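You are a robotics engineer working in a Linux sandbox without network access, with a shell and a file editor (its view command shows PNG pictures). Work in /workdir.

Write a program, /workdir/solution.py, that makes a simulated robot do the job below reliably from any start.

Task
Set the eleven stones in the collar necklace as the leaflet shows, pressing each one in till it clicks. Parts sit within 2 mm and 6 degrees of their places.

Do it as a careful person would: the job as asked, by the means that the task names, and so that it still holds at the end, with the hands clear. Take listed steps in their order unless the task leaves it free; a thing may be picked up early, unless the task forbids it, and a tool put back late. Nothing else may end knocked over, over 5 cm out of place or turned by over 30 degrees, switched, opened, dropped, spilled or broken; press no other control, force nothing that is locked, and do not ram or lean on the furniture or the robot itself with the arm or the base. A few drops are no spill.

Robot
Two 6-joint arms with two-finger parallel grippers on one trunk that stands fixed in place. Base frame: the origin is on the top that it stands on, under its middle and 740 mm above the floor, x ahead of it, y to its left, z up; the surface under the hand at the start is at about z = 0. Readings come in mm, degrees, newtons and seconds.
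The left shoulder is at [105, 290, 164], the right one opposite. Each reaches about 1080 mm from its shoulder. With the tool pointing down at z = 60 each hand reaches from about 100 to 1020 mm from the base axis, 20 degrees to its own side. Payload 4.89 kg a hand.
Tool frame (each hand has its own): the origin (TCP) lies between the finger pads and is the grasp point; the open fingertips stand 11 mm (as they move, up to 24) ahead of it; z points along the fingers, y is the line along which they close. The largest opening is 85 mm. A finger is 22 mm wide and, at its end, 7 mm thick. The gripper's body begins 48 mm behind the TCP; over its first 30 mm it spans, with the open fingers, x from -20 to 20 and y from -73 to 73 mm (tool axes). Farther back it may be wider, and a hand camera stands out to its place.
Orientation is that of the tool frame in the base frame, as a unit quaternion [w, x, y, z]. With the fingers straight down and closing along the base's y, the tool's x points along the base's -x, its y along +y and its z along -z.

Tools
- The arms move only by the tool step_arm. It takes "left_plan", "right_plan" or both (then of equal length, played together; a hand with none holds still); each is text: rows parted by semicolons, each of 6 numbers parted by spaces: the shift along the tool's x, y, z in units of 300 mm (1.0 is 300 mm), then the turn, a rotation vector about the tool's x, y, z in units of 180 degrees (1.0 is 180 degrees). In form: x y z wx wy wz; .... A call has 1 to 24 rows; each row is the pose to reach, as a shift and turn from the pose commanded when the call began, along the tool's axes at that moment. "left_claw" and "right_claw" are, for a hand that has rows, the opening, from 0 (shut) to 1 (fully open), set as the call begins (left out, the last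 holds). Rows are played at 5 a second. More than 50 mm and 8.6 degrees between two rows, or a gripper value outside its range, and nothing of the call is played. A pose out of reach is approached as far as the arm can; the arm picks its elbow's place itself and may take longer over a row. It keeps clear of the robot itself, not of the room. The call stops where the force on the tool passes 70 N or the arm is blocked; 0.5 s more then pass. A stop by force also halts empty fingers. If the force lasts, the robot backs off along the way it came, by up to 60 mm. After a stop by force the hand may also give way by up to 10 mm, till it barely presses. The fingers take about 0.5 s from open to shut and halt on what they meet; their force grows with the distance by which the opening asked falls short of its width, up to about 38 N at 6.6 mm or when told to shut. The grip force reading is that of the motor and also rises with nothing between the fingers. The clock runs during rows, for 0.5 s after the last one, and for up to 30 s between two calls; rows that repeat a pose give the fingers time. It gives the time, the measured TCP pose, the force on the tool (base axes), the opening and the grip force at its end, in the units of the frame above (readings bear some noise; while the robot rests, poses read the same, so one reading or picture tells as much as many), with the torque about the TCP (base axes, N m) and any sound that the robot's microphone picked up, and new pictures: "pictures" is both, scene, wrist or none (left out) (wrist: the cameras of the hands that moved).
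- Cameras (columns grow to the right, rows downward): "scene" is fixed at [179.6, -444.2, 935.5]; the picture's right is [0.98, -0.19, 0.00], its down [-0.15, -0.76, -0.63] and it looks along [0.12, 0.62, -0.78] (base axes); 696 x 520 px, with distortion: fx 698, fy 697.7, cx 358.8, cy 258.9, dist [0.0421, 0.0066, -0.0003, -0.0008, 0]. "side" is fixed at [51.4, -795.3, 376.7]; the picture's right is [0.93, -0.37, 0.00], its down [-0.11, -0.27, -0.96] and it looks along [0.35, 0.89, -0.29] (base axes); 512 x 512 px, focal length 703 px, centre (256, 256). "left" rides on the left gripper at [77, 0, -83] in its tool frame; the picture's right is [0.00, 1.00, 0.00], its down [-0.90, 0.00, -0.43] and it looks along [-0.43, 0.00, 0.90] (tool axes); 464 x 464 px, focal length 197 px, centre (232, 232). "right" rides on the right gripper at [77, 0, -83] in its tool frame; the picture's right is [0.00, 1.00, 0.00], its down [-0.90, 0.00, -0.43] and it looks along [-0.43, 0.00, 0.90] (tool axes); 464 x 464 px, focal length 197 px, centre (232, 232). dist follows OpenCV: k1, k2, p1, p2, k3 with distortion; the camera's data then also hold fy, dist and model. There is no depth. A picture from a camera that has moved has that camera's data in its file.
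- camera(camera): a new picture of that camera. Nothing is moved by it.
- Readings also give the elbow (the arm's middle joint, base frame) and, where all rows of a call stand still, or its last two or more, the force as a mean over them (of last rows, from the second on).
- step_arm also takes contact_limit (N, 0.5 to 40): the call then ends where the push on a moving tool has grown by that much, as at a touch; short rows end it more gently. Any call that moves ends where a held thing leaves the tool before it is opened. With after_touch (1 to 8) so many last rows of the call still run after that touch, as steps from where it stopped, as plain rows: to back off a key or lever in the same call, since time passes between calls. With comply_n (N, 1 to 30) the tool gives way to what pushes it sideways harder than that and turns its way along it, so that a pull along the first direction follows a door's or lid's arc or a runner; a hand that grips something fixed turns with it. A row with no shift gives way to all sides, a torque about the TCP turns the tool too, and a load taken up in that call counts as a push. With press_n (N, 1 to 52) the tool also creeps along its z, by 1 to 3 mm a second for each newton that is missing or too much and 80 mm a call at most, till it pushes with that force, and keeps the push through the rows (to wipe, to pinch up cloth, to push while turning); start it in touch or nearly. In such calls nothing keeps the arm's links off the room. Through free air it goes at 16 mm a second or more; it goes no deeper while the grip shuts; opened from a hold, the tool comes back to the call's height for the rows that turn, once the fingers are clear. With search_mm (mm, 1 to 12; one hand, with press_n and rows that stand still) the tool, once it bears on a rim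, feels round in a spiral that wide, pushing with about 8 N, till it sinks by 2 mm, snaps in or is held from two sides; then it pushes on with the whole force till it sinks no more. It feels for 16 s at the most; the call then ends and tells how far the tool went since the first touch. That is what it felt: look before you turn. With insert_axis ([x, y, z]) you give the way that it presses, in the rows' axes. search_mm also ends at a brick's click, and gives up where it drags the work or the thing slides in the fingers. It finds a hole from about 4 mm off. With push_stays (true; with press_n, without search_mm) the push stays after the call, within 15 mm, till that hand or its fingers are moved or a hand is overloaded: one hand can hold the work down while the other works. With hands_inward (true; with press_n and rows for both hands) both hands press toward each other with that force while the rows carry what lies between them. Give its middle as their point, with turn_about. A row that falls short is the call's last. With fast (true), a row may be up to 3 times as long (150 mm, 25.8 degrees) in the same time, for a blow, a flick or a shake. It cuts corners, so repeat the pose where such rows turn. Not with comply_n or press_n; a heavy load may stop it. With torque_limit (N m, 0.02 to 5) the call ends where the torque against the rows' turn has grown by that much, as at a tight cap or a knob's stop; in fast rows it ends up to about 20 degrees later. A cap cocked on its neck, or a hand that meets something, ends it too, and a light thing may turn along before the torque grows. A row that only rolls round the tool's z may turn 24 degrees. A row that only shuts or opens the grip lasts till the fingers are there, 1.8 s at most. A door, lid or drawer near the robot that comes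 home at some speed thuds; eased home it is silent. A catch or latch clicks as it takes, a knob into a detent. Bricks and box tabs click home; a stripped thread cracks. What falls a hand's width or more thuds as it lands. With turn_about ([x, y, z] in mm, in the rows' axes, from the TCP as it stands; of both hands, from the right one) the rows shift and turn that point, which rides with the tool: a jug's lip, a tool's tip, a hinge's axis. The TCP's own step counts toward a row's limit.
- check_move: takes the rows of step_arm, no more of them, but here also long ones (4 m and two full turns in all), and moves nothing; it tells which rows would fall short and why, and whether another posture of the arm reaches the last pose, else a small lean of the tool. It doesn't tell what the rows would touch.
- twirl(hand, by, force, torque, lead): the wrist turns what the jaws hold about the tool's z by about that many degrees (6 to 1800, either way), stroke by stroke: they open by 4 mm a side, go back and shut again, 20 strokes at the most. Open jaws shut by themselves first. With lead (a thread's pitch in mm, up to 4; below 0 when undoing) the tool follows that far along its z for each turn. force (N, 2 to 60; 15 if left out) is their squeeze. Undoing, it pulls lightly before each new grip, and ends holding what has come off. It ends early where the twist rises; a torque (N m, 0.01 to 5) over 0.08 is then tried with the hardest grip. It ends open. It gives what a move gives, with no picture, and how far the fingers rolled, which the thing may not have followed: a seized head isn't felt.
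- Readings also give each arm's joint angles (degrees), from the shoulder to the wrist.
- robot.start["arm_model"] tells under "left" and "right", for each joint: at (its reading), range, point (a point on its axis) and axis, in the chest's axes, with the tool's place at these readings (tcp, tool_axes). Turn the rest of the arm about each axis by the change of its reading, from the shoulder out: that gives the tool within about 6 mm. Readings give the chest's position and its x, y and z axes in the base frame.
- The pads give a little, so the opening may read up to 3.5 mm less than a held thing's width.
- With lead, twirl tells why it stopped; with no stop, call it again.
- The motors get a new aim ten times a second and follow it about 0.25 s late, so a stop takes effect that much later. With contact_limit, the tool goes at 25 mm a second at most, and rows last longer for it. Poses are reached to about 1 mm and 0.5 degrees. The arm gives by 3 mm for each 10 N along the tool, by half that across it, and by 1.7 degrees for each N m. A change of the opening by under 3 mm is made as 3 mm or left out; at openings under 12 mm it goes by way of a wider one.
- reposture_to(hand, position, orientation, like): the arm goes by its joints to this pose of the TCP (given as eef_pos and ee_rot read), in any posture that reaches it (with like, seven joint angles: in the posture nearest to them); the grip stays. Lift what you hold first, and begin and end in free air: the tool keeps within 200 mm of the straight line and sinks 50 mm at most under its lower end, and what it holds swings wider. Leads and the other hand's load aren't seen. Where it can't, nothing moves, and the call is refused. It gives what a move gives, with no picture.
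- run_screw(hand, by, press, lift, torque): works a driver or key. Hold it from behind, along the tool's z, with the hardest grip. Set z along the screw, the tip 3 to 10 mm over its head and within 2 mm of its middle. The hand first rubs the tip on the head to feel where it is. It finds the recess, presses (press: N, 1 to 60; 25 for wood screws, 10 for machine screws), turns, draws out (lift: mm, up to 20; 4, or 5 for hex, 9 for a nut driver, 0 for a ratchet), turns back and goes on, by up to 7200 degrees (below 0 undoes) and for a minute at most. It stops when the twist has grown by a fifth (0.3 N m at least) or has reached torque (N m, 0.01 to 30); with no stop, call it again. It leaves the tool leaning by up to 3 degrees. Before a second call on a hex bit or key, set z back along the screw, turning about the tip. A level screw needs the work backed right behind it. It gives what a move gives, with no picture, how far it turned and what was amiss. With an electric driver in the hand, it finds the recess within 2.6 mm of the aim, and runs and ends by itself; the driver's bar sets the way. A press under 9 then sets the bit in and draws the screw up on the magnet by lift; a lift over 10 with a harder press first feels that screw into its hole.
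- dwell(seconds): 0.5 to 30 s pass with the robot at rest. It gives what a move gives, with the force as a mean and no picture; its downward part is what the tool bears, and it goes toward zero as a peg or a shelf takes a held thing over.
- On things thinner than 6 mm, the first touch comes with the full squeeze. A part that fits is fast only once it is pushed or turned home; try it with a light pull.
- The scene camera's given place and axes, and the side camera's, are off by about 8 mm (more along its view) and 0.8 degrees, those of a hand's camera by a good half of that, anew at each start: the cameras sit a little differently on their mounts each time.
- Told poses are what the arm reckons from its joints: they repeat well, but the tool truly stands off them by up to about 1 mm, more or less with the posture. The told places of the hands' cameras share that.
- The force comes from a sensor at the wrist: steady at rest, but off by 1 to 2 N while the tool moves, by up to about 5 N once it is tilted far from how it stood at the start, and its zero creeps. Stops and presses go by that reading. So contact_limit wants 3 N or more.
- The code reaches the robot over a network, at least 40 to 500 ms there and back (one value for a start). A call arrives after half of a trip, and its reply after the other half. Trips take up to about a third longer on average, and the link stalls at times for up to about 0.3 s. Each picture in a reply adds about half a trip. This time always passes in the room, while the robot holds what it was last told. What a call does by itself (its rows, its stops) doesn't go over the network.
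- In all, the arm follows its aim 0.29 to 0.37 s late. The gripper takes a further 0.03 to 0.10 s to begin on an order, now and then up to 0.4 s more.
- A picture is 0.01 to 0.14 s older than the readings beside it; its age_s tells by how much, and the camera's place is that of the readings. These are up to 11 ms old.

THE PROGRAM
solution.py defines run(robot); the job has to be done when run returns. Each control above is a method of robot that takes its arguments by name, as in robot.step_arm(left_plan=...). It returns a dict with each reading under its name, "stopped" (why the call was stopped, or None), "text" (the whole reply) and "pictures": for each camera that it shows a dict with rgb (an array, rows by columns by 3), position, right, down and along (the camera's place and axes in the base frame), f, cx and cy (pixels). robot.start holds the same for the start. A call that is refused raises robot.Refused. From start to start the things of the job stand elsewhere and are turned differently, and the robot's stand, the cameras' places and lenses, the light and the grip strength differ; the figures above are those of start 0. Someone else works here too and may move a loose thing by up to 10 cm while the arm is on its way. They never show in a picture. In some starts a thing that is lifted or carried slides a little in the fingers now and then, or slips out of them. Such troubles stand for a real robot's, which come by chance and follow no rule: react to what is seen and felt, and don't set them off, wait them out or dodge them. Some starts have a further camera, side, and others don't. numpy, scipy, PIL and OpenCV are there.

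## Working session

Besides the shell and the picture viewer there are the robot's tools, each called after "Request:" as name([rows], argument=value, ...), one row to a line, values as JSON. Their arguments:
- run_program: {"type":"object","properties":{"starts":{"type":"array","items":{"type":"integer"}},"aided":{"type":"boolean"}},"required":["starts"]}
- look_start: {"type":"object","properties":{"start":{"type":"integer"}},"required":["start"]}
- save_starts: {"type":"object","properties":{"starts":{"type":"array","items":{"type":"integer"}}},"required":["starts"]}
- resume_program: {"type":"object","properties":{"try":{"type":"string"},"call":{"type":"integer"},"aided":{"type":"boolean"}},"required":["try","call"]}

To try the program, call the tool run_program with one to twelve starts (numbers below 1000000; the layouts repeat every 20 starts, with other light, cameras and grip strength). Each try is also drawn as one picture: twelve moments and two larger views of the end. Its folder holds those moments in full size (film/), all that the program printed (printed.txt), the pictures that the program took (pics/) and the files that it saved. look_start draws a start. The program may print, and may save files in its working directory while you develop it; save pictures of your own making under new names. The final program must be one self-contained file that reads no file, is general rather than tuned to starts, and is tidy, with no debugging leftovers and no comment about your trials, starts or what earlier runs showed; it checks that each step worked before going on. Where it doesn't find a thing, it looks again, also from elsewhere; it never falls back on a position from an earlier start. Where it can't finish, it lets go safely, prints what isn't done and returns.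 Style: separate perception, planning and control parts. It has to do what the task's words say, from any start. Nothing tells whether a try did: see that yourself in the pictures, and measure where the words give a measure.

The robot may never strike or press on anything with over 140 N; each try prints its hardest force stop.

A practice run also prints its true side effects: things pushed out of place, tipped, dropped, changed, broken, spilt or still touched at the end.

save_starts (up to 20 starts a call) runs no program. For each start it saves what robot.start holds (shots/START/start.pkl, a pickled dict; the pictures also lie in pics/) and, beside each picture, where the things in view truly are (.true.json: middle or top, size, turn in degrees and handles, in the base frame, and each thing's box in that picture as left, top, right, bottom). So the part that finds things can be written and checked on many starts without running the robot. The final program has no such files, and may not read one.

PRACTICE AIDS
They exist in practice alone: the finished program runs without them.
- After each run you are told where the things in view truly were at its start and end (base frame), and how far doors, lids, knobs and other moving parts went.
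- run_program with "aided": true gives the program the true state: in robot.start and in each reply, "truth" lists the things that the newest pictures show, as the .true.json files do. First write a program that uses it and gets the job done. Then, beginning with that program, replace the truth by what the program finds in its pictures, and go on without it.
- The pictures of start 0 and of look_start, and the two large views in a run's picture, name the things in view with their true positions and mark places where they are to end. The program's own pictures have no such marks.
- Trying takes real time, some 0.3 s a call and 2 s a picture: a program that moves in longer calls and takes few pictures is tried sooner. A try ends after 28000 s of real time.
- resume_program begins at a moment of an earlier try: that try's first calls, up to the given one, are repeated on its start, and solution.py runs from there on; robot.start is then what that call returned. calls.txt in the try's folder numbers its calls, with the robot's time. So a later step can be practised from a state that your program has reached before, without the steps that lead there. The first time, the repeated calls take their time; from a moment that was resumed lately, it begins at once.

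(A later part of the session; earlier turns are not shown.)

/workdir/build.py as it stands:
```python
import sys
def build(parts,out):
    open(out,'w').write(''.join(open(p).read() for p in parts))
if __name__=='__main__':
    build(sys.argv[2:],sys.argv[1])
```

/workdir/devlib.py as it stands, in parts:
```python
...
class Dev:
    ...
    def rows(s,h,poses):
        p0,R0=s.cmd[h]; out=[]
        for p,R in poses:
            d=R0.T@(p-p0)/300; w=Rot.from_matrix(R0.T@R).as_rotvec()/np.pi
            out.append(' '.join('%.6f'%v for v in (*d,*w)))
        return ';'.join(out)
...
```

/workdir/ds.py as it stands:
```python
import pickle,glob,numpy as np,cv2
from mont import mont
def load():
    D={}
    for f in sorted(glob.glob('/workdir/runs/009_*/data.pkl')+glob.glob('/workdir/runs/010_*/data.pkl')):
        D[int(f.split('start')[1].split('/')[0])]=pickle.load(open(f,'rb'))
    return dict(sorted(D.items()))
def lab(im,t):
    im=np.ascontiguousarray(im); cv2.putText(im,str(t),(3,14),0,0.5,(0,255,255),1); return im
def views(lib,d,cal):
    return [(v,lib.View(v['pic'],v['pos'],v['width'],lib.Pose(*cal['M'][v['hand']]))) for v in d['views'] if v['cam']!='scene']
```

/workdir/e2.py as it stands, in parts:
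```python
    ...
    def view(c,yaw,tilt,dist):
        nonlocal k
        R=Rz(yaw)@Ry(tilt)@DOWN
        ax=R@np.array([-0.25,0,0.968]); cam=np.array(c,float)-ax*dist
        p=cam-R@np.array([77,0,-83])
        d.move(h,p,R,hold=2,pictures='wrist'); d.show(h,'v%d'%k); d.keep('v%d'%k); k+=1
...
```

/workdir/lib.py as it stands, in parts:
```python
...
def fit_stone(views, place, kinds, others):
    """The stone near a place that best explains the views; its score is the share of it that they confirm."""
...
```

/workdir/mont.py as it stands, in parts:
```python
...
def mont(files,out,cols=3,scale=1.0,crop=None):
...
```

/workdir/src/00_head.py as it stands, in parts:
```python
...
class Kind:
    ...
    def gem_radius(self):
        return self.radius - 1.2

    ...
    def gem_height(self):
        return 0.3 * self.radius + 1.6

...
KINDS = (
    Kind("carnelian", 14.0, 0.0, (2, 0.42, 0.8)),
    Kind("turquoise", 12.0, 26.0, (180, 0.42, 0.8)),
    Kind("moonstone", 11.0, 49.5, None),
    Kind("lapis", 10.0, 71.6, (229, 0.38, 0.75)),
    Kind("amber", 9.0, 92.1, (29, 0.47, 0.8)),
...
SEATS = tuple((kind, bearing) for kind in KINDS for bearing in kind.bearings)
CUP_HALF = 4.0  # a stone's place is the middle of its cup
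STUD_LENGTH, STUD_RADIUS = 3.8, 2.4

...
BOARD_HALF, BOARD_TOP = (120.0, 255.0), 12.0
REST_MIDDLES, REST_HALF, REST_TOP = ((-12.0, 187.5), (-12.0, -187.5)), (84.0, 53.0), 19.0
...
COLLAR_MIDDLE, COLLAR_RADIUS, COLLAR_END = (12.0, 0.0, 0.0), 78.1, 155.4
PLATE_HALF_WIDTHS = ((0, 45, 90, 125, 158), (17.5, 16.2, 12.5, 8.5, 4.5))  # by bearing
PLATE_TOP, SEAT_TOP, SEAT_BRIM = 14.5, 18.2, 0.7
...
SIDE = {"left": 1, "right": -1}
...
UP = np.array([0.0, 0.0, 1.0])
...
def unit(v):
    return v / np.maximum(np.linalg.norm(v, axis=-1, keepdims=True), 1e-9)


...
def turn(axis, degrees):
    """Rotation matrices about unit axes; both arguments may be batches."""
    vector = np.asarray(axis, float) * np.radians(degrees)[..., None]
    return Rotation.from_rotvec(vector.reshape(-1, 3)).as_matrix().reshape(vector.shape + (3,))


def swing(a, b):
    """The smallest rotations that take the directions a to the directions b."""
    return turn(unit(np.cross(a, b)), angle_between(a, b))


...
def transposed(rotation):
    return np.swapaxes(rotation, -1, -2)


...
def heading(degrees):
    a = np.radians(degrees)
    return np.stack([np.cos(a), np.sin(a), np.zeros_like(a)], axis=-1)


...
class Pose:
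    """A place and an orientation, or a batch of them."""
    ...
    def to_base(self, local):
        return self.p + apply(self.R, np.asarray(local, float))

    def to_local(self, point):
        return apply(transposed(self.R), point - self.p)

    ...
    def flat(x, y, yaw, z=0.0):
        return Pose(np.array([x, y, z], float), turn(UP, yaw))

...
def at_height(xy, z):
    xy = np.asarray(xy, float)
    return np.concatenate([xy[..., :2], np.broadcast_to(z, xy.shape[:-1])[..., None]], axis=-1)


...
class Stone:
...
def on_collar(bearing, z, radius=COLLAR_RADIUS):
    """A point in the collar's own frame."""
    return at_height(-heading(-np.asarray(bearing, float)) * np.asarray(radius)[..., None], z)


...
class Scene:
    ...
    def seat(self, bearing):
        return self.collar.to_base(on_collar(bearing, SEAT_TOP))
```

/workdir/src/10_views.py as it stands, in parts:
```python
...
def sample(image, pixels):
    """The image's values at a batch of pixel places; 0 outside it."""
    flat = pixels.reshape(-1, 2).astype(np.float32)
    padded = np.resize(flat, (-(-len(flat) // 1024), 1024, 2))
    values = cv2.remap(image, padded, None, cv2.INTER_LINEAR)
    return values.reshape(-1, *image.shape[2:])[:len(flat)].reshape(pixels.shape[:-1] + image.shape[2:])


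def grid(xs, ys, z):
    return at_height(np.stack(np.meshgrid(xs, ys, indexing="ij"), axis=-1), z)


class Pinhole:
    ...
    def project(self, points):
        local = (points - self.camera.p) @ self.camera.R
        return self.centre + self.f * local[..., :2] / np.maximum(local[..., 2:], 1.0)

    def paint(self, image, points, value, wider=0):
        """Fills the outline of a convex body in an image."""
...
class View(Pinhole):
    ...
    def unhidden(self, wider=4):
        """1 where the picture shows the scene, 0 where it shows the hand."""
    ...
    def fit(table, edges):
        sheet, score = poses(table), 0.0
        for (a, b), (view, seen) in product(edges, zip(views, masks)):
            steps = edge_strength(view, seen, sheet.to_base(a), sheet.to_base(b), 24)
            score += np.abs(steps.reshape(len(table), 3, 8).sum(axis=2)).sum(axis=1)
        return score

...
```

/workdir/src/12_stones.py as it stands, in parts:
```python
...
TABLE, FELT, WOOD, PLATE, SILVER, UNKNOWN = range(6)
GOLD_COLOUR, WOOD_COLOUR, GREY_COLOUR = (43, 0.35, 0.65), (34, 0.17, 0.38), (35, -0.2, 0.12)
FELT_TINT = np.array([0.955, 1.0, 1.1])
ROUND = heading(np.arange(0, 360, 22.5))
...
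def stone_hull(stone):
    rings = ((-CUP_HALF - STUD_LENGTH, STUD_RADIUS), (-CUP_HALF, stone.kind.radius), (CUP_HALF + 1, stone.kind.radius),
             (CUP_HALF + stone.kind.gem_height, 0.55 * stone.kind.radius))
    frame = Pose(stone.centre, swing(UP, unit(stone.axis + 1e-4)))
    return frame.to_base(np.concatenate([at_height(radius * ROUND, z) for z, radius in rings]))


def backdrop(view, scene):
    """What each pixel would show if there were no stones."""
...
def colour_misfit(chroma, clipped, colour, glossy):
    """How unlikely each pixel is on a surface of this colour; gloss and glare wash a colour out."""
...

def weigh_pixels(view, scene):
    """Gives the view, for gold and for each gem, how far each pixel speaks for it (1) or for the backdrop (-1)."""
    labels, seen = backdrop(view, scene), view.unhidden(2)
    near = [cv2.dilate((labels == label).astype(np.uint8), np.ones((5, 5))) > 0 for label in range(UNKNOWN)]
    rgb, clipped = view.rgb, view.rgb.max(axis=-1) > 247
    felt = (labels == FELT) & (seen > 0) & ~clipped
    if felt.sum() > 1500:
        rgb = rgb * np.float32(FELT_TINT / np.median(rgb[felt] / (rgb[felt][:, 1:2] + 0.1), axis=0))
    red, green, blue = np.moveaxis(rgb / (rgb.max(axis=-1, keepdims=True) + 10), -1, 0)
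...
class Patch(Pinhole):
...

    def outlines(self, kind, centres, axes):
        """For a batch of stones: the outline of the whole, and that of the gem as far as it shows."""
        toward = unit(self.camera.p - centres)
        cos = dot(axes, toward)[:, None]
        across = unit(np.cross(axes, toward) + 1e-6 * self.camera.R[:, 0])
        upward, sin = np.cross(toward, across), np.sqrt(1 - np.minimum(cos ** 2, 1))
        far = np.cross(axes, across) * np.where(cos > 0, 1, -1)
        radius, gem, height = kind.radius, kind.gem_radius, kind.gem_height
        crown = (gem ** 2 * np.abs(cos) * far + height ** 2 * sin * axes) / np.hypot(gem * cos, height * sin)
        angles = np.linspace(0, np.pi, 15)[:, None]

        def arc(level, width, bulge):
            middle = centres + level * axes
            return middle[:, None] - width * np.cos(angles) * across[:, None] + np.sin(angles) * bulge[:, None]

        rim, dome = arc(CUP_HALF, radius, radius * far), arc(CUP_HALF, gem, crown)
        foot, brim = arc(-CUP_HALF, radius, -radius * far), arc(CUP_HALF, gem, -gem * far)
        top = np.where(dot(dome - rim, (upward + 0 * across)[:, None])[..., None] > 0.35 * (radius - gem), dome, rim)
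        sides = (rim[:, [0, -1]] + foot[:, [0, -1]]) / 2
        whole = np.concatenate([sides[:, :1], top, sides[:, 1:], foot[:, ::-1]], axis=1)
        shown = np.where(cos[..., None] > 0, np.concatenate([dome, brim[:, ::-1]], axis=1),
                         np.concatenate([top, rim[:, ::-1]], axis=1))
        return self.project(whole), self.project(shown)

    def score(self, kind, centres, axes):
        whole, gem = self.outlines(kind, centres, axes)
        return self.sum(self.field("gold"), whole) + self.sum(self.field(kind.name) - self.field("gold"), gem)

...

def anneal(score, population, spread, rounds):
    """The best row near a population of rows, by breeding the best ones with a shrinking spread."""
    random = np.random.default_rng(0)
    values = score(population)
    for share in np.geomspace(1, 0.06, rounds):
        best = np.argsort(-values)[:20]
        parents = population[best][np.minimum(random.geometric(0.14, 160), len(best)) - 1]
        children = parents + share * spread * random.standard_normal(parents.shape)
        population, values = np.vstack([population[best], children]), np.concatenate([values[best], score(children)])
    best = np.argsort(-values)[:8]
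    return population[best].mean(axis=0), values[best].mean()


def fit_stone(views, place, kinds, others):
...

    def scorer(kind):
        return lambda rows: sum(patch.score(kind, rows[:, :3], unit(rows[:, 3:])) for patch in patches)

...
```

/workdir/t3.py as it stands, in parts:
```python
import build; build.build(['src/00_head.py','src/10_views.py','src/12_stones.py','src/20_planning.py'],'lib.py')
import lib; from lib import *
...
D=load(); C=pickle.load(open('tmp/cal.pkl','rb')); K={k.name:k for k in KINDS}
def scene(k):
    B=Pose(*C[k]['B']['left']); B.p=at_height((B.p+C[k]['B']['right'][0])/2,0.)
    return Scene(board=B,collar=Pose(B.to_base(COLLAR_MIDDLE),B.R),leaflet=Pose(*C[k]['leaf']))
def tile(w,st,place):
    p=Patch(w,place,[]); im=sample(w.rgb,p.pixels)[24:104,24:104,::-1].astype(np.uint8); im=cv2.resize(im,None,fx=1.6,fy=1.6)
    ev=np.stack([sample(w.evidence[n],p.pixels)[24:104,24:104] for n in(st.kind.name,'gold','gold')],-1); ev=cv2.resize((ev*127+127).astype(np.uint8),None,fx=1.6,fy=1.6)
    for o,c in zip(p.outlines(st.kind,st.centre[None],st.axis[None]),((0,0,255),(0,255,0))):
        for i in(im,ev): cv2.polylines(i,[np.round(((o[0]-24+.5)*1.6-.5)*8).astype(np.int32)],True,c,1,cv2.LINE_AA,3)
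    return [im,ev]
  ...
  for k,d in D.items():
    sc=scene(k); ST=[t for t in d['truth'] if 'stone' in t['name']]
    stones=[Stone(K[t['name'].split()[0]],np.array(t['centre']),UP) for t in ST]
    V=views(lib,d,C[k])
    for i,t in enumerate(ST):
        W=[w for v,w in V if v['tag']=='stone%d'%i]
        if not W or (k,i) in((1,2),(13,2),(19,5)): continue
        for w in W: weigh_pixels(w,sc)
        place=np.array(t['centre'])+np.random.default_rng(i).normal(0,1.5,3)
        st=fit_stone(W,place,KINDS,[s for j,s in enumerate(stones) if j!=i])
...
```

View /workdir/tmp/m.png

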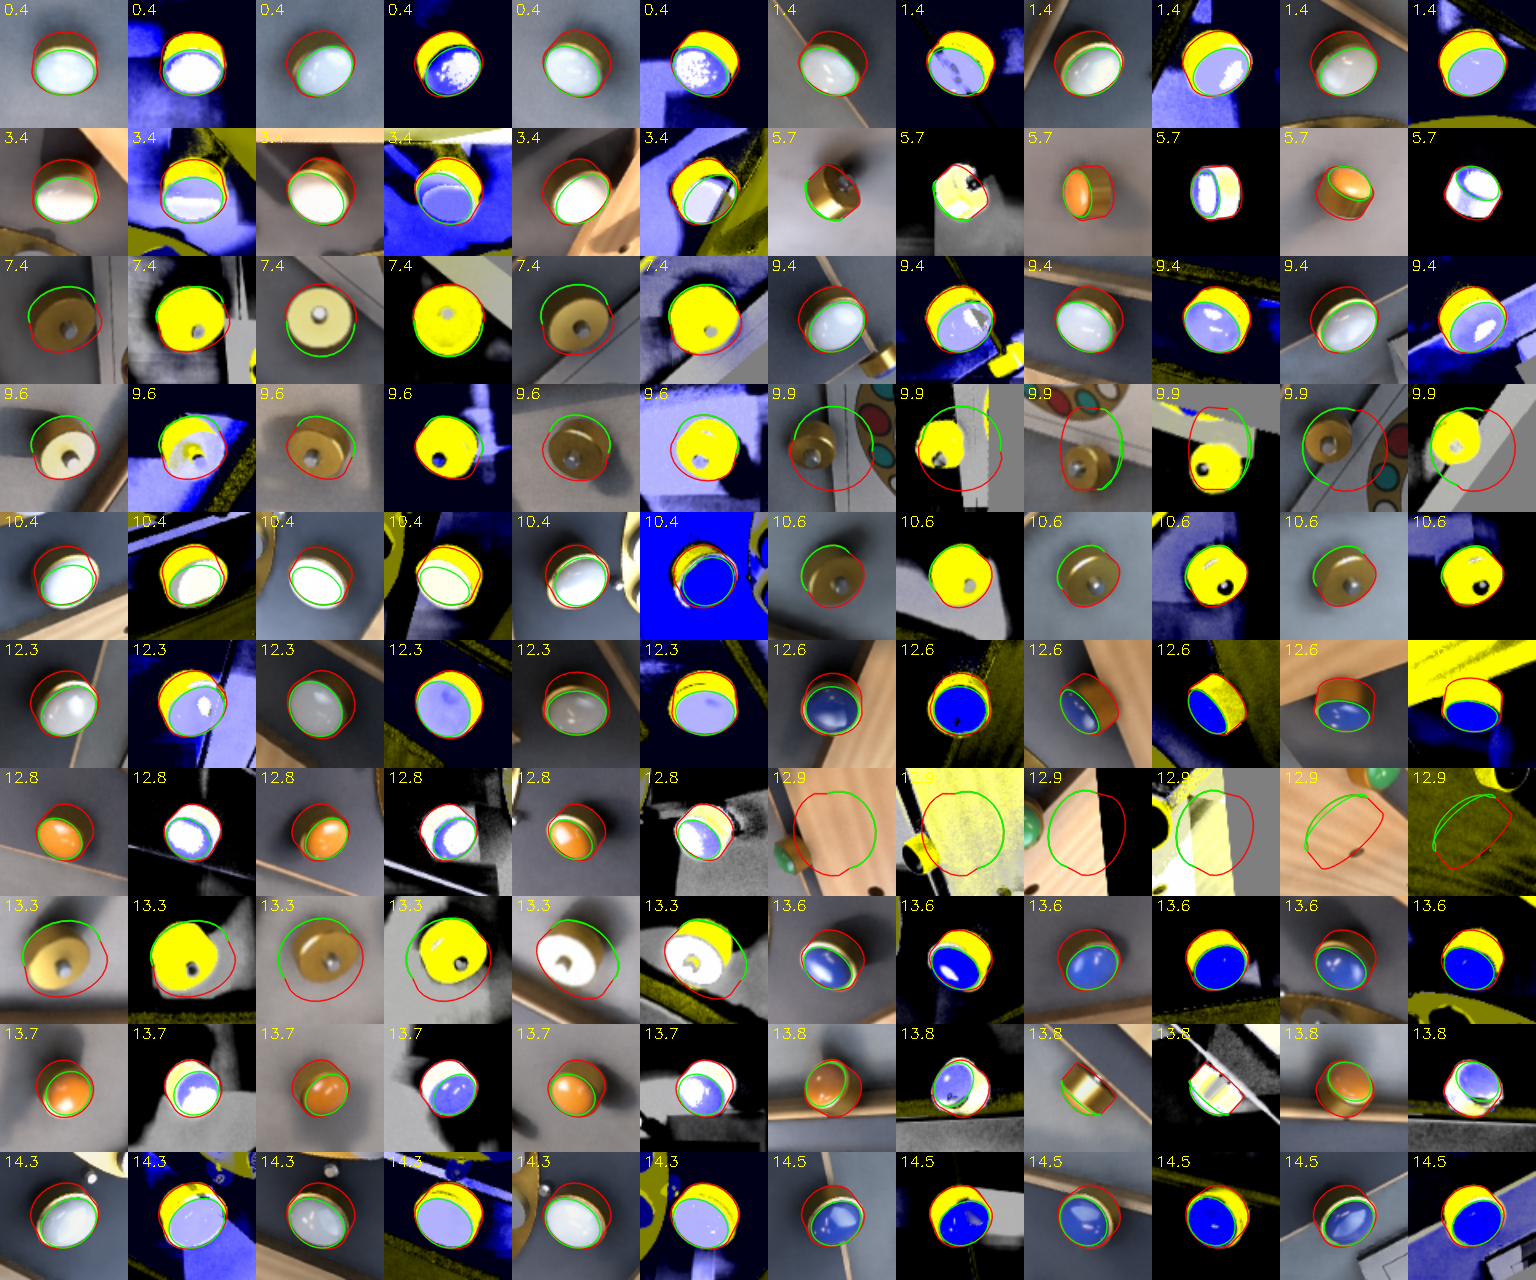

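```bash
cd /workdir && python3 - <<'E'
s=open('src/12_stones.py').read()
a=s.index('def weigh_pixels'); b=s.index('    def outlines')
s=s[:a]+'''def white_balance(views, scene):
    """The gains that give the felt its true tint in one camera's views."""
    felt = np.concatenate([view.rgb[(backdrop(view, scene) == FELT) & (view.unhidden() > 0)] for view in views])
    return np.float32(FELT_TINT / np.median(felt / (felt[:, 1:2] + 0.1), axis=0))


def weigh_pixels(rgb, gains, labels, ground):
    """For gold and for each gem, how far each pixel speaks for it (1) or for the backdrop (-1).

    The look of table, felt and wood is learnt from the pixels marked as ground.
    """
    clipped, rgb = rgb.max(axis=-1) > 247, rgb * gains
    red, green, blue = np.moveaxis(rgb / (rgb.max(axis=-1, keepdims=True) + 10), -1, 0)
    chroma, level = red - (green + blue) / 2 + np.complex64(0.866j) * (green - blue), np.log(rgb[..., 1] + 10)
    grey, gold = colour_misfit(chroma, clipped, GREY_COLOUR, False), colour_misfit(chroma, clipped, GOLD_COLOUR, True)
    options = {TABLE: grey, FELT: grey, WOOD: colour_misfit(chroma, clipped, WOOD_COLOUR, False),
               PLATE: gold, SILVER: np.minimum(grey, gold + 1)}
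    background, dull = np.full_like(level, 4.0), np.zeros_like(level)
    for label, misfit in options.items():
        here, known = labels == label, (labels == label) & ground
        if label in (TABLE, FELT, WOOD) and known.sum() > 150:
            own = np.median(chroma[known].real) + 1j * np.median(chroma[known].imag)
            misfit = np.minimum(misfit, (np.abs(chroma - own) / 0.05) ** 2 / 2)
        if label in (TABLE, FELT) and known.sum() > 150:
            usual, high = np.percentile(level[known], (50, 92))
            misfit = misfit + 3 * np.clip((level - high - 0.08) / 0.15, 0, 1)
            dull[here] = np.clip((usual + 0.3 - level[here]) / 0.15, 0, 1)
        near = cv2.dilate(here.astype(np.uint8), np.ones((5, 5))) > 0
        background = np.where(near, np.minimum(background, misfit), background)
    misfits = {kind.name: colour_misfit(chroma, clipped, kind.colour, True) if kind.colour
               else grey + 1.4 * dull * ~clipped for kind in KINDS}
    return {name: np.clip((background - misfit) / 2, -1, 1) for name, misfit in {**misfits, "gold": gold}.items()}


def edge_tensor(rgb):
    """Per pixel, the products of the colour gradient's two parts: xx, xy and yy."""
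    smooth = cv2.GaussianBlur(np.log(rgb + 25), (0, 0), 0.7)
    gx, gy = (cv2.Sobel(smooth, cv2.CV_32F, *order) / 8 for order in ((1, 0), (0, 1)))
    return np.stack([(a * b).mean(axis=-1) for a, b in ((gx, gx), (gx, gy), (gy, gy))], axis=-1)


def sharpness(tensor, pixels, along):
    """How clear an edge (0 to 1) runs through these pixels in these unit directions."""
    t, x, y = sample(tensor, pixels), along[..., 0], along[..., 1]
    slope = np.sqrt(np.maximum(t[..., 0] * y * y - 2 * t[..., 1] * x * y + t[..., 2] * x * x, 0))
    return slope / (slope + 0.12)


class Patch(Pinhole):
    """The evidence round one place, as if the camera looked straight at it.

    Sums over a region are taken along its outline, through a field whose divergence is the evidence.
    """
    SIZE, STEP = 128, 0.5

    def __init__(self, view, place, others):
        sight = place - view.camera.p
        camera = Pose(view.camera.p, swing(view.camera.R[:, 2], unit(sight)) @ view.camera.R)
        super().__init__(camera, np.linalg.norm(sight) / self.STEP, np.full(2, self.SIZE / 2))
        offsets = np.arange(self.SIZE) - self.SIZE / 2
        rays = np.swapaxes(grid(offsets, offsets, self.f), 0, 1)
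        pixels = view.project(camera.to_base(rays * self.STEP))
        self.seen = np.floor(sample(view.seen, pixels) + 0.01)
        for stone in others:
            self.paint(self.seen, stone_hull(stone), 0, 1)
        self.rgb = sample(view.rgb, pixels)
        labels = cv2.remap(view.labels, pixels.astype(np.float32), None, cv2.INTER_NEAREST)
        ground = (self.seen > 0) & (np.hypot(rays[..., 0], rays[..., 1]) * self.STEP > 17)
        self.evidence = {**weigh_pixels(self.rgb, view.gains, labels, ground), "area": 1.0}
        self.edges = edge_tensor(self.rgb) * self.seen[..., None]
        self.fields = {}

    def field(self, name):
        if name not in self.fields:
            values = self.seen * self.evidence[name]
            kx, ky = np.meshgrid(np.fft.rfftfreq(self.SIZE), np.fft.fftfreq(self.SIZE))
            square = kx ** 2 + ky ** 2
            spectrum = np.fft.rfft2(values) * np.exp(-14 * square) / (2j * np.pi * np.maximum(square, 1e-9))
            ramps = np.meshgrid(*[(np.arange(self.SIZE) - self.SIZE / 2) * values.mean() / 2] * 2)
            parts = [np.fft.irfft2(spectrum * k) + ramp for k, ramp in zip((kx, ky), ramps)]
            self.fields[name] = np.stack(parts, axis=-1).astype(np.float32)
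        return self.fields[name]

    def sum(self, field, outline, edge_weight=0.0):
        """The evidence within outlines that run clockwise, in square mm, and that of edges along them."""
        outline = np.clip(outline, 1, self.SIZE - 2)
        ahead = np.roll(outline, -1, axis=-2)
        edge, middle = (ahead - outline) * self.STEP, (ahead + outline) / 2
        flow = sample(field, middle) * self.STEP
        total = flow[..., 0] * edge[..., 1] - flow[..., 1] * edge[..., 0]
        if np.any(edge_weight):
            length = np.hypot(edge[..., 0], edge[..., 1]) + 1e-6
            total += edge_weight * length * (sharpness(self.edges, middle, edge / length[..., None]) - 0.25)
        return total.sum(axis=-1)

'''+s[b:]
s=s.replace("return self.project(whole), self.project(shown)","return self.project(whole), self.project(shown), cos > 0")
a=s.index('    def score'); b=s.index('def anneal')
s=s[:a]+'''    def score(self, kind, centres, axes, edge_weight):
        whole, gem, facing = self.outlines(kind, centres, axes)
        brim = facing * (np.arange(gem.shape[1]) >= gem.shape[1] // 2)
        return (self.sum(self.field("gold"), whole, edge_weight)
                + self.sum(self.field(kind.name) - self.field("gold"), gem, edge_weight * brim))

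    def support(self, stone):
        """The evidence for a stone, and the most that there could be."""
        place = (stone.kind, stone.centre[None], stone.axis[None])
        return self.score(*place, 0.0)[0], self.sum(self.field("area"), self.outlines(*place)[0])[0]


'''+s[b:]
a=s.index('    def scorer')
s=s[:a]+'''    def scorer(kind, edge_weight):
        return lambda rows: sum(patch.score(kind, rows[:, :3], unit(rows[:, 3:]), edge_weight) for patch in patches)

    spread = np.array([1.8] * 3 + [0.2] * 3)
    first = {kind: scorer(kind, 0.0)(guesses) for kind in kinds}
    lead = max(values.max() for values in first.values())
    fits = [(kind, *anneal(scorer(kind, EW), guesses[np.argsort(-values)[:30]], spread, 16))
            for kind, values in first.items() if values.max() >= lead - 0.35 * abs(lead)]
    kind, row, _ = max(fits, key=lambda fit: fit[2])
    stone = Stone(kind, row[:3], unit(row[3:]))
    found, possible = np.sum([patch.support(stone) for patch in patches], axis=0)
    stone.score = found / max(possible, 1.0)
    return stone
EW=2.0
'''
open('src/12_stones.py','w').write(s)
s=open('t3.py').read()
a=s.index('def tile'); b=s.index("    for o,c in")
s=s[:a]+'''def prep(k):
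    sc=scene(k); V=views(lib,D[k],C[k])
    G={h:white_balance([w for v,w in V if v['hand']==h and v['tag']=='survey'],sc) for h in SIDE}
    for v,w in V:
        w.gains=G[v['hand']]; w.labels=backdrop(w,sc); w.seen=w.unhidden(2)*(w.labels!=UNKNOWN)
    return sc,V
def tile(w,st,place):
    p=Patch(w,place,[]); im=p.rgb[24:104,24:104,::-1].astype(np.uint8); im=cv2.resize(im,None,fx=1.6,fy=1.6)
    ev=np.stack([(p.evidence[n]*p.seen)[24:104,24:104] for n in(st.kind.name,'gold','gold')],-1); ev=cv2.resize((ev*127+127).astype(np.uint8),None,fx=1.6,fy=1.6)
'''+s[b:]
s=s.replace("sc=scene(k); ST","sc,V=prep(k); ST").replace("    V=views(lib,d,C[k])\n","").replace("        for w in W: weigh_pixels(w,sc)\n","")
open('t3.py','w').write(s)
E
python3 t3.py
```

```text
3 4 moon 0 -> moon 2 [0.1 0.1 1.6] 0.65
13 6 lapi 0 -> lapi 3 [ 0.1 -0.1  1.7] 0.79
16 3 moon 0 -> moon 0 [1.  0.2 1.6] 0.82
102 [ 0.1   0.04  0.6   0.36  0.77 31.08] [ 0.49  0.33  0.57  1.59  0.09 55.74] [0.49 0.6  0.79] 23.209002256393433
```

```bash
cd /workdir && cat > t4.py <<'E'
from t3 import *
from types import SimpleNamespace as NS
from scipy.optimize import minimize
np.set_printoptions(precision=2)
items={}
for k,d in D.items():
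    sc,V=prep(k); ST=[t for t in d['truth'] if 'stone' in t['name']]
    stones=[Stone(K[t['name'].split()[0]],np.array(t['centre']),UP) for t in ST]
    for i,t in enumerate(ST):
        W=[w for v,w in V if v['tag']=='stone%d'%i]; h=[v['hand'] for v,w in V if v['tag']=='stone%d'%i]
        if not W or (k,i) in((1,2),(13,2),(19,5)) or 2<t['tilt']<178 or t['centre'][2]>21.5: continue
        o=[s for j,s in enumerate(stones) if j!=i]
        st=fit_stone(W,np.array(t['centre']),[stones[i].kind],o)
        sup=(12 if t['centre'][2]>15 else 0)+C[k]['B'][h[0]][0][2]
        items.setdefault((st.kind.name,t['tilt']>90),[]).append((st,[Patch(w,st.centre,o) for w in W],sup))
for (name,flip),L in sorted(items.items()):
    kk=K[name]; ax=(-UP if flip else UP)[None]
    def f(q):
        lib.CUP_HALF=q[1]; kind=NS(name=name,radius=q[2],gem_radius=q[3],gem_height=q[4]); tot=0
        for st,P,sup in L[:10]:
            c=at_height(st.centre[:2]+np.array(list(product((-.3,0,.3),repeat=2))),sup+q[0])
            tot+=sum(p.score(kind,c,np.repeat(ax,9,0),4.0) for p in P).max()
        return -tot
    q0=np.array([8.4,4,kk.radius,kk.gem_radius,kk.gem_height])
    r=minimize(f,q0,method='Nelder-Mead',options=dict(initial_simplex=np.vstack([q0,q0+.5*np.eye(5)]),maxfev=200))
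    print(name,flip,len(L),'R',kk.radius,r.x,'cup',r.x[0]-r.x[1],r.x[0]+r.x[1],'top',r.x[0]+r.x[1]+r.x[4]); lib.CUP_HALF=4.
E
python3 t4.py
```

```text
amber False 9 R 9.0 [7.96 3.9  8.84 8.99 3.66] cup 4.063274673356416 11.861680644973754 top 15.517494325465139
amber True 3 R 9.0 [8.27 4.25 8.82 7.59 4.76] cup 4.016485151311991 12.520727240945533 top 17.283168969402094
carnelian False 4 R 14.0 [ 8.5   4.02 14.01 13.01  6.33] cup 4.473544485935888 12.516473143321967 top 18.84961030713252
jade False 11 R 8.0 [8.29 3.83 8.04 6.63 5.56] cup 4.452954483502399 12.11971986566645 top 17.68003751020149
jade True 1 R 8.0 [7.19 4.26 8.   6.46 4.97] cup 2.920960352071429 11.450225582549912 top 16.41564939214606
lapis False 10 R 10.0 [8.31 4.14 9.81 8.97 4.82] cup 4.16816003145769 12.448395174945466 top 17.26672304034024
lapis True 3 R 10.0 [8.21 4.12 9.83 9.27 4.6 ] cup 4.086838592618983 12.334599924790465 top 16.935175889261032
moonstone False 17 R 11.0 [ 8.12  4.18 10.74 10.1   4.99] cup 3.9407765577590963 12.292141091974077 top 17.277527230412144
moonstone True 3 R 11.0 [ 8.64  4.11 10.88 10.18  5.13] cup 4.534566881462842 12.745424950818405 top 17.877260757426903
turquoise False 9 R 12.0 [ 8.47  4.08 11.88 10.95  5.52] cup 4.386368235723298 12.549234733124015 top 18.06456322827775
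```

```bash
cd /workdir && sed -i 's/self.radius - 1.2/self.radius - 1.0/; s/0.3 \* self.radius + 1.6/0.35 * self.radius + 1.3/; s/^CUP_HALF = 4.0/CUP_HALF = 4.2/; s/STUD_LENGTH, STUD_RADIUS = 3.8, 2.4/STUD_LENGTH, STUD_RADIUS = 4.0, 2.4/' src/00_head.py && python3 - <<'E'
s=open('src/12_stones.py').read()
s=s.replace("EW=2.0\n",'''

def ground_height(scene, places):
    """The height of the table, the felt or a rest under these places."""
    local = scene.board.to_local(at_height(places, 0.0))[..., :2]
    on_rest = np.any([np.all(np.abs(local - middle) < REST_HALF, axis=-1) for middle in REST_MIDDLES], axis=0)
    return np.where(on_rest, REST_TOP, np.where(np.all(np.abs(local) < BOARD_HALF, axis=-1), BOARD_TOP, 0.0))


def views_of(views, place, count):
    """The nearest views that show a place."""
    showing = [view for view in views if sample(view.seen, view.project(place + 7 * ROUND)).mean() > 0.7]
    return sorted(showing, key=lambda view: np.linalg.norm(view.camera.p - place))[:count]


def find_stones(views, scene, known):
    """The stones that these views show besides the known ones, the clearest first."""
    step = 2.0
    places = scene.board.to_base(grid(np.arange(-330, 290, step), np.arange(-450, 450, step), 0.0))
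    places = at_height(places, ground_height(scene, places) + CUP_HALF + STUD_LENGTH + 3)
    total, count = np.zeros((2, *places.shape[:2]), np.float32)
    for view in views:
        seen = view.seen.copy()
        for stone in known:
            view.paint(seen, stone_hull(stone), 0, 1)
        evidence = np.maximum.reduce(list(weigh_pixels(view.rgb, view.gains, view.labels, seen > 0).values()))
        pixels = view.project(places)
        weight = sample(seen, pixels) * (np.linalg.norm(places - view.camera.p, axis=-1) < 380)
        total += weight * sample(np.maximum(evidence, 0), pixels)
        count += weight
    likely = cv2.GaussianBlur(total / np.maximum(count, 2), (0, 0), 4 / step)
    peaks = np.argwhere((likely == ndimage.maximum_filter(likely, 9)) & (likely > 0.2))
    found = []
    for peak in sorted(map(tuple, peaks), key=lambda peak: -likely[peak])[:30]:
        place, others = places[peak] - 3 * UP, known + found
        if all(np.linalg.norm(place - other.centre) > other.kind.radius + 3 for other in others):
            stone = fit_stone(views_of(views, place, 4), place, KINDS, others)
            if stone: stone.dbg=likely[peak]
            if stone and stone.score > 0.0:
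                found.append(stone)
    return sorted(found, key=lambda stone: -stone.score)
''').replace("EW)","2.0)")
open('src/12_stones.py','w').write(s)
E
cat > t5.py <<'E'
from t3 import *
ims=[]
for k,d in D.items():
    sc,V=prep(k); ST=[t for t in d['truth'] if 'stone' in t['name']]; t0=time.time()
    W=[w for v,w in V if v['tag']=='survey']
    F=find_stones(W,sc,[]); used=set(); s=''; ms=[]
    for i,t in enumerate(ST):
        e=[np.linalg.norm(f.centre-t['centre']) for f in F]; j=int(np.argmin(e)); f=F[j]
        if e[j]>7: s+=' MISS %d %s %s(%d views)'%(i,t['name'][:4],t['centre'],len(views_of(W,np.array(t['centre']),9))); continue
        used.add(j); ms.append((f.score,f.dbg))
        if f.kind.name[:4]!=t['name'][:4] or e[j]>2.5 or abs(f.tilt-t['tilt'])>9: s+=' [%d %s %d: %s %d e%.1f]'%(i,t['name'][:4],t['tilt'],f.kind.name[:4],f.tilt,e[j])
    for j,f in enumerate(F):
        if j not in used:
            s+=' FALSE %s %s t%d %.2f %.2f'%(f.kind.name[:4],f.centre.round(),f.tilt,f.score,f.dbg)
            if f.score>.25: ims+=[lab(x,'%d %.2f'%(k,f.score)) for w in views_of(W,f.centre,3) for x in tile(w,f,f.centre)]
    print(k,'%.1fs'%(time.time()-t0),'min %.2f %.2f'%tuple(np.min(ms,0)),s)
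if ims: mont(ims[:120],'tmp/m.png',12,1)
E
python3 t5.py
```

```text
0 5.9s min 0.52 0.66  [3 moon 0: moon 9 e0.5] FALSE moon [ 542. -116.   12.] t93 0.40 0.52 FALSE moon [554. -78.   2.] t100 0.20 0.47 FALSE moon [544.   8.  19.] t133 0.02 0.47 FALSE moon [550. -62.  14.] t142 0.01 0.49
1 6.9s min 0.45 0.68  FALSE moon [508. 184.  15.] t115 0.34 0.21 FALSE moon [ 542. -211.   13.] t118 0.13 0.34 FALSE moon [ 542. -190.   11.] t118 0.08 0.34
2 4.7s min 0.50 0.67  [7 ambe 0: ambe 9 e0.2] [8 ambe 0: ambe 176 e1.3] FALSE moon [532.  96.  16.] t142 0.12 0.51
3 4.3s min 0.46 0.63  [3 moon 0: moon 9 e0.8] [6 lapi 0: lapi 9 e1.2] [7 ambe 0: ambe 10 e1.0] [8 ambe 0: ambe 155 e1.8] FALSE moon [527.  81.  19.] t162 0.22 0.24
5 5.1s min 0.40 0.64  FALSE jade [525.  97.  20.] t48 0.64 0.36 FALSE jade [ 543. -101.   18.] t168 0.09 0.33
7 5.6s min 0.47 0.68  FALSE moon [ 538. -132.   16.] t151 0.25 0.56 FALSE moon [540.  83.  16.] t145 0.12 0.49 FALSE moon [ 534. -215.   12.] t140 0.07 0.63
8 5.8s min 0.44 0.75  [9 jade 0: jade 9 e1.5] FALSE moon [525. 281.   8.] t96 0.22 0.72 FALSE moon [540.   3.  15.] t141 0.01 0.23
9 6.1s min 0.47 0.62  [8 ambe 180: ambe 145 e1.8] FALSE moon [522.  56.  18.] t173 0.09 0.29 FALSE moon [524. 148.  11.] t139 0.03 0.29
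10 4.1s min 0.55 0.78  [7 ambe 0: ambe 9 e0.9] FALSE jade [21.  5.  7.] t84 0.00 0.99
12 6.3s min 0.42 0.69  [8 ambe 0: ambe 9 e1.1] FALSE moon [531. 145.  16.] t141 0.11 0.36
13 4.6s min 0.54 0.73 
14 5.4s min 0.43 0.68  [4 moon 90: jade 131 e6.2] [7 ambe 180: ambe 168 e0.8]
15 5.2s min 0.50 0.73  FALSE moon [534.  92.  16.] t143 0.07 0.49 FALSE moon [537.  73.  13.] t143 0.02 0.34 FALSE moon [536. 122.  15.] t141 0.00 0.54
16 7.0s min 0.59 0.76  FALSE moon [ 530. -287.   11.] t94 0.50 0.28 FALSE moon [527. 104.  11.] t129 0.15 0.58 FALSE moon [ 537. -248.   12.] t134 0.08 0.48
19 7.2s min 0.55 0.81  [4 moon 0: moon 11 e1.1] [10 jade 180: ambe 117 e0.8] FALSE jade [525.  26.  22.] t49 0.66 0.45 FALSE moon [534. 125.  12.] t94 0.05 0.32 FALSE moon [541.  51.  15.] t144 0.04 0.33
37 5.5s min 0.25 0.54  [8 ambe 0: ambe 10 e1.0] [10 jade 0: jade 2 e2.5] FALSE ambe [518. -97.  21.] t141 0.18 0.29 FALSE jade [534. 107.  16.] t39 0.04 0.20
```

```bash
cd /workdir && python3 - <<'E'
from t3 import *
ims=[]
for k in (0,3,8,10,16,37):
    sc,V=prep(k); tgt=sc.seat(0.)
    W=sorted([w for v,w in V if sample(w.seen,w.project(sc.seat(np.array([-70.,0,70])))).min()>.9],key=lambda w:np.linalg.norm(w.camera.p-sc.collar.p+[30,0,0]))[:1]
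    for w in W:
        P=sc.collar.to_base(grid(np.arange(-100,85,1/2.9),np.arange(-95,95,1/2.9),SEAT_TOP))
        ims.append(lab(sample(w.rgb,w.project(P))[...,::-1].astype(np.uint8),'%d %s'%(k,(w.camera.p-sc.collar.p).round())))
mont(ims,'tmp/m.png',3,1)
E
```

```text
(no output)
```

View /workdir/tmp/m.png

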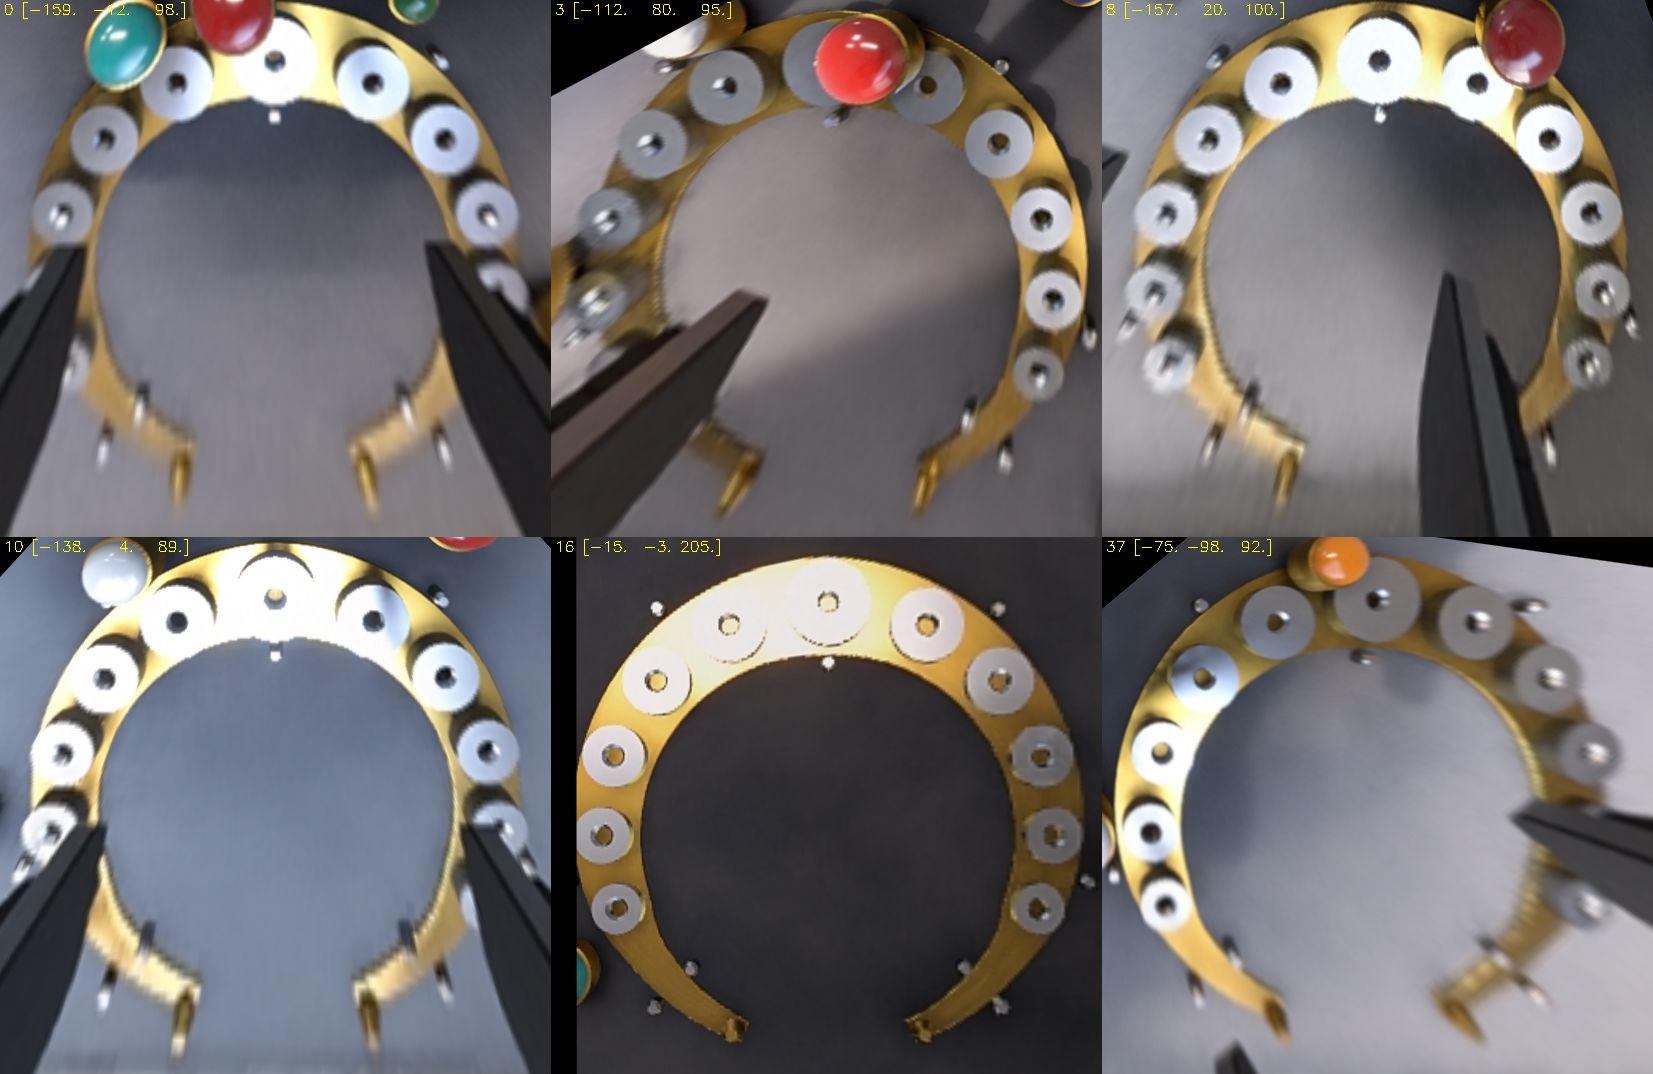

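```bash
cd /workdir && cat > src/14_collar.py <<'E'


# ======================================================================================
# Perception: the collar
# ======================================================================================


def collar_edges():
    """Points on the edges of the seats, their holes and the plate, with their directions, in the collar's frame."""
    points, directions = [], []
    for kind, bearing in SEATS:
        for radius, count in ((kind.radius + SEAT_BRIM, 28), (HOLE_RADIUS, 14)):
            angles = np.arange(count) * 360 / count
            points.append(on_collar(bearing, SEAT_TOP) + radius * heading(angles))
            directions.append(heading(angles + 90))
    bearings = np.arange(-150, 151, 5.0)
    for side in (-1, 1):
        rim, ahead = (on_collar(b, PLATE_TOP, COLLAR_RADIUS + side * np.interp(np.abs(b), *PLATE_HALF_WIDTHS))
                      for b in (bearings, bearings + 1))
        points.append(rim)
        directions.append(unit(ahead - rim))
    return np.concatenate(points), np.concatenate(directions)


def find_collar(views, scene):
    """The collar's pose near where it last was, with its height as these views reckon it; or None."""
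    points, directions = collar_edges()
    last, looks = scene.collar, []
    for view in views:
        seen = view.seen.copy()
        for stone in scene.stones:
            view.paint(seen, stone_hull(stone), 0, 3)
        places = last.to_base(points)
        pixels = view.project(places)
        shown = sample(cv2.erode(seen, np.ones((7, 7))), pixels) > 0.99
        if shown.sum() > 40:
            along = unit(view.project(last.to_base(points + 0.1 * directions)) - pixels)[shown]
            weight = np.linalg.norm(places[shown] - view.camera.p, axis=1) ** -2.0
            looks.append((view, edge_tensor(view.rgb), points[shown], along, weight))
    if not looks:
        return None

    def score(rows):
        R, total = turn(UP, last.yaw + rows[:, 3]), 0.0
        for view, tensor, local, along, weight in looks:
            places = at_height(last.p, 0.0) + rows[:, None, :3] + local @ transposed(R)
            total += sharpness(tensor, view.project(places), along) @ weight
        return total / sum(look[-1].sum() for look in looks)

    spread = np.array([1.2, 1.2, 0.5, 1.2])
    guesses = np.vstack([np.zeros(4), spread * np.random.default_rng(0).standard_normal((600, 4))])
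    row, value = anneal(score, guesses, spread / 2, 10)
    global DBG; DBG=value,np.median(score(guesses)),sum(len(l[2]) for l in looks)
    return Pose.flat(*(last.p[:2] + row[:2]), last.yaw + row[3], row[2])
E
sed -i 's/^PLATE_TOP, SEAT_TOP, SEAT_BRIM = .*/PLATE_TOP, SEAT_TOP, SEAT_BRIM, HOLE_RADIUS = 14.5, 18.2, 0.7, 3.6/' src/00_head.py
sed -i "s#'src/12_stones.py',#'src/12_stones.py','src/14_collar.py',#" t3.py
cat > t6.py <<'E'
from t3 import *
np.set_printoptions(precision=2)
obs=[]; E1=[]
for k,d in D.items():
    sc,V=prep(k); ST=[t for t in d['truth'] if 'stone' in t['name']]
    sc.stones=[Stone(K[t['name'].split()[0]],np.array(t['centre']),UP) for t in ST]
    for h in SIDE:
        B=Pose(*C[k]['B'][h]); W=[w for v,w in V if v['hand']==h and v['tag']!='park']
        c=find_collar(W,sc); E1.append((*(c.p-B.to_base(COLLAR_MIDDLE)),c.yaw-B.yaw,*lib.DBG[:2]))
        for w in W:
            if np.linalg.norm(w.camera.p-sc.collar.p)<230:
                c1=find_collar([w],sc)
                if c1 is None: continue
                seen=w.seen.copy()
                for s in sc.stones: w.paint(seen,stone_hull(s),0,3)
                obs.append((w,c1,edge_tensor(w.rgb)*cv2.erode(seen,np.ones((7,7)))[...,None],(*(c1.p-c.p),c1.yaw-c.yaw,*lib.DBG)))
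E1=np.array(E1); print(E1.mean(0),E1.std(0))
E=np.array([o[3] for o in obs]); print(len(E),E.mean(0),E.std(0),np.abs(E).max(0),E.min(0))
def val(P,Dn): 
    t=0
    for w,c,T,_ in obs:
        px=w.project(c.to_base(P)); t=t+sharpness(T,px,unit(w.project(c.to_base(P+.1*Dn))-px)).mean(-1)
    return t
an=np.arange(0,360,15.)
for kk in KINDS:
  for r0 in(kk.radius+.7,3.6):
    tab=np.array(list(product(np.arange(-.4,.41,.1),np.arange(-.4,.41,.1),np.arange(-.6,.61,.15))))
    v=sum(val(on_collar(s*(kk.bearing+tab[:,0]),SEAT_TOP,COLLAR_RADIUS+tab[:,1])[:,None]+(r0+tab[:,2])[:,None,None]*heading(an),heading(an+90)) for s in(1,-1))
    print(kk.name,r0,tab[v.argmax()],end=' | ')
  print()
for b in range(0,156,12):
    o=[]
    for side in(-1,1):
        hw=np.arange(2,20,.1); bb=np.array([-b-1.,-b,-b+1,b-1,b,b+1])
        v=val(on_collar(bb[None]+0*hw[:,None],PLATE_TOP,COLLAR_RADIUS+side*hw[:,None]+0*bb),heading(-bb+90)); o.append(hw[v.argmax()])
    print(b,np.array(o),np.interp(b,*PLATE_HALF_WIDTHS).round(1),end='; ')
E
python3 t6.py
```

```text
[-0.15  0.05 -0.22 -0.02  0.53  0.38] [0.22 0.21 0.3  0.08 0.03 0.03]
206 [  0.01  -0.02  -0.29   0.03   0.55   0.36 315.6 ] [  0.49   0.37   0.44   0.27   0.05   0.07 161.7 ] [  3.41   1.78   1.65   2.29   0.68   0.5  584.  ] [-3.41 -1.78 -1.65 -1.05  0.41  0.2  58.  ]
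carnelian 14.7 [-0.    0.1   0.15] | carnelian 3.6 [-0.   -0.1   0.15] | 
turquoise 12.7 [-0.    0.1   0.15] | turquoise 3.6 [ 0.3 -0.1 -0.3] | 
moonstone 11.7 [ 0.1  -0.    0.15] | moonstone 3.6 [ 0.3 -0.3 -0.3] | 
lapis 10.7 [-0.   -0.    0.15] | lapis 3.6 [-0.   -0.4  -0.45] | 
amber 9.7 [-0. -0.  0.] | amber 3.6 [ 0.1  -0.4  -0.45] | 
jade 8.7 [-0.   0.1  0. ] | jade 3.6 [ 0.2  -0.4  -0.45] | 
0 [19.  17.5] 17.5; 12 [17.  16.7] 17.2; 24 [16.3 16. ] 16.8; 36 [15.4 15.3] 16.5; 48 [14.8 14.5] 16.0; 60 [14.  13.8] 15.0; 72 [13.3 13.1] 14.0; 84 [12.4 12.3] 13.0; 96 [11.8 11.6] 11.8; 108 [11.1 10.8] 10.4; 120 [8.6 8.3] 9.1; 132 [6.6 6.3] 7.7; 144 [5.6 5.1] 6.2; 
```

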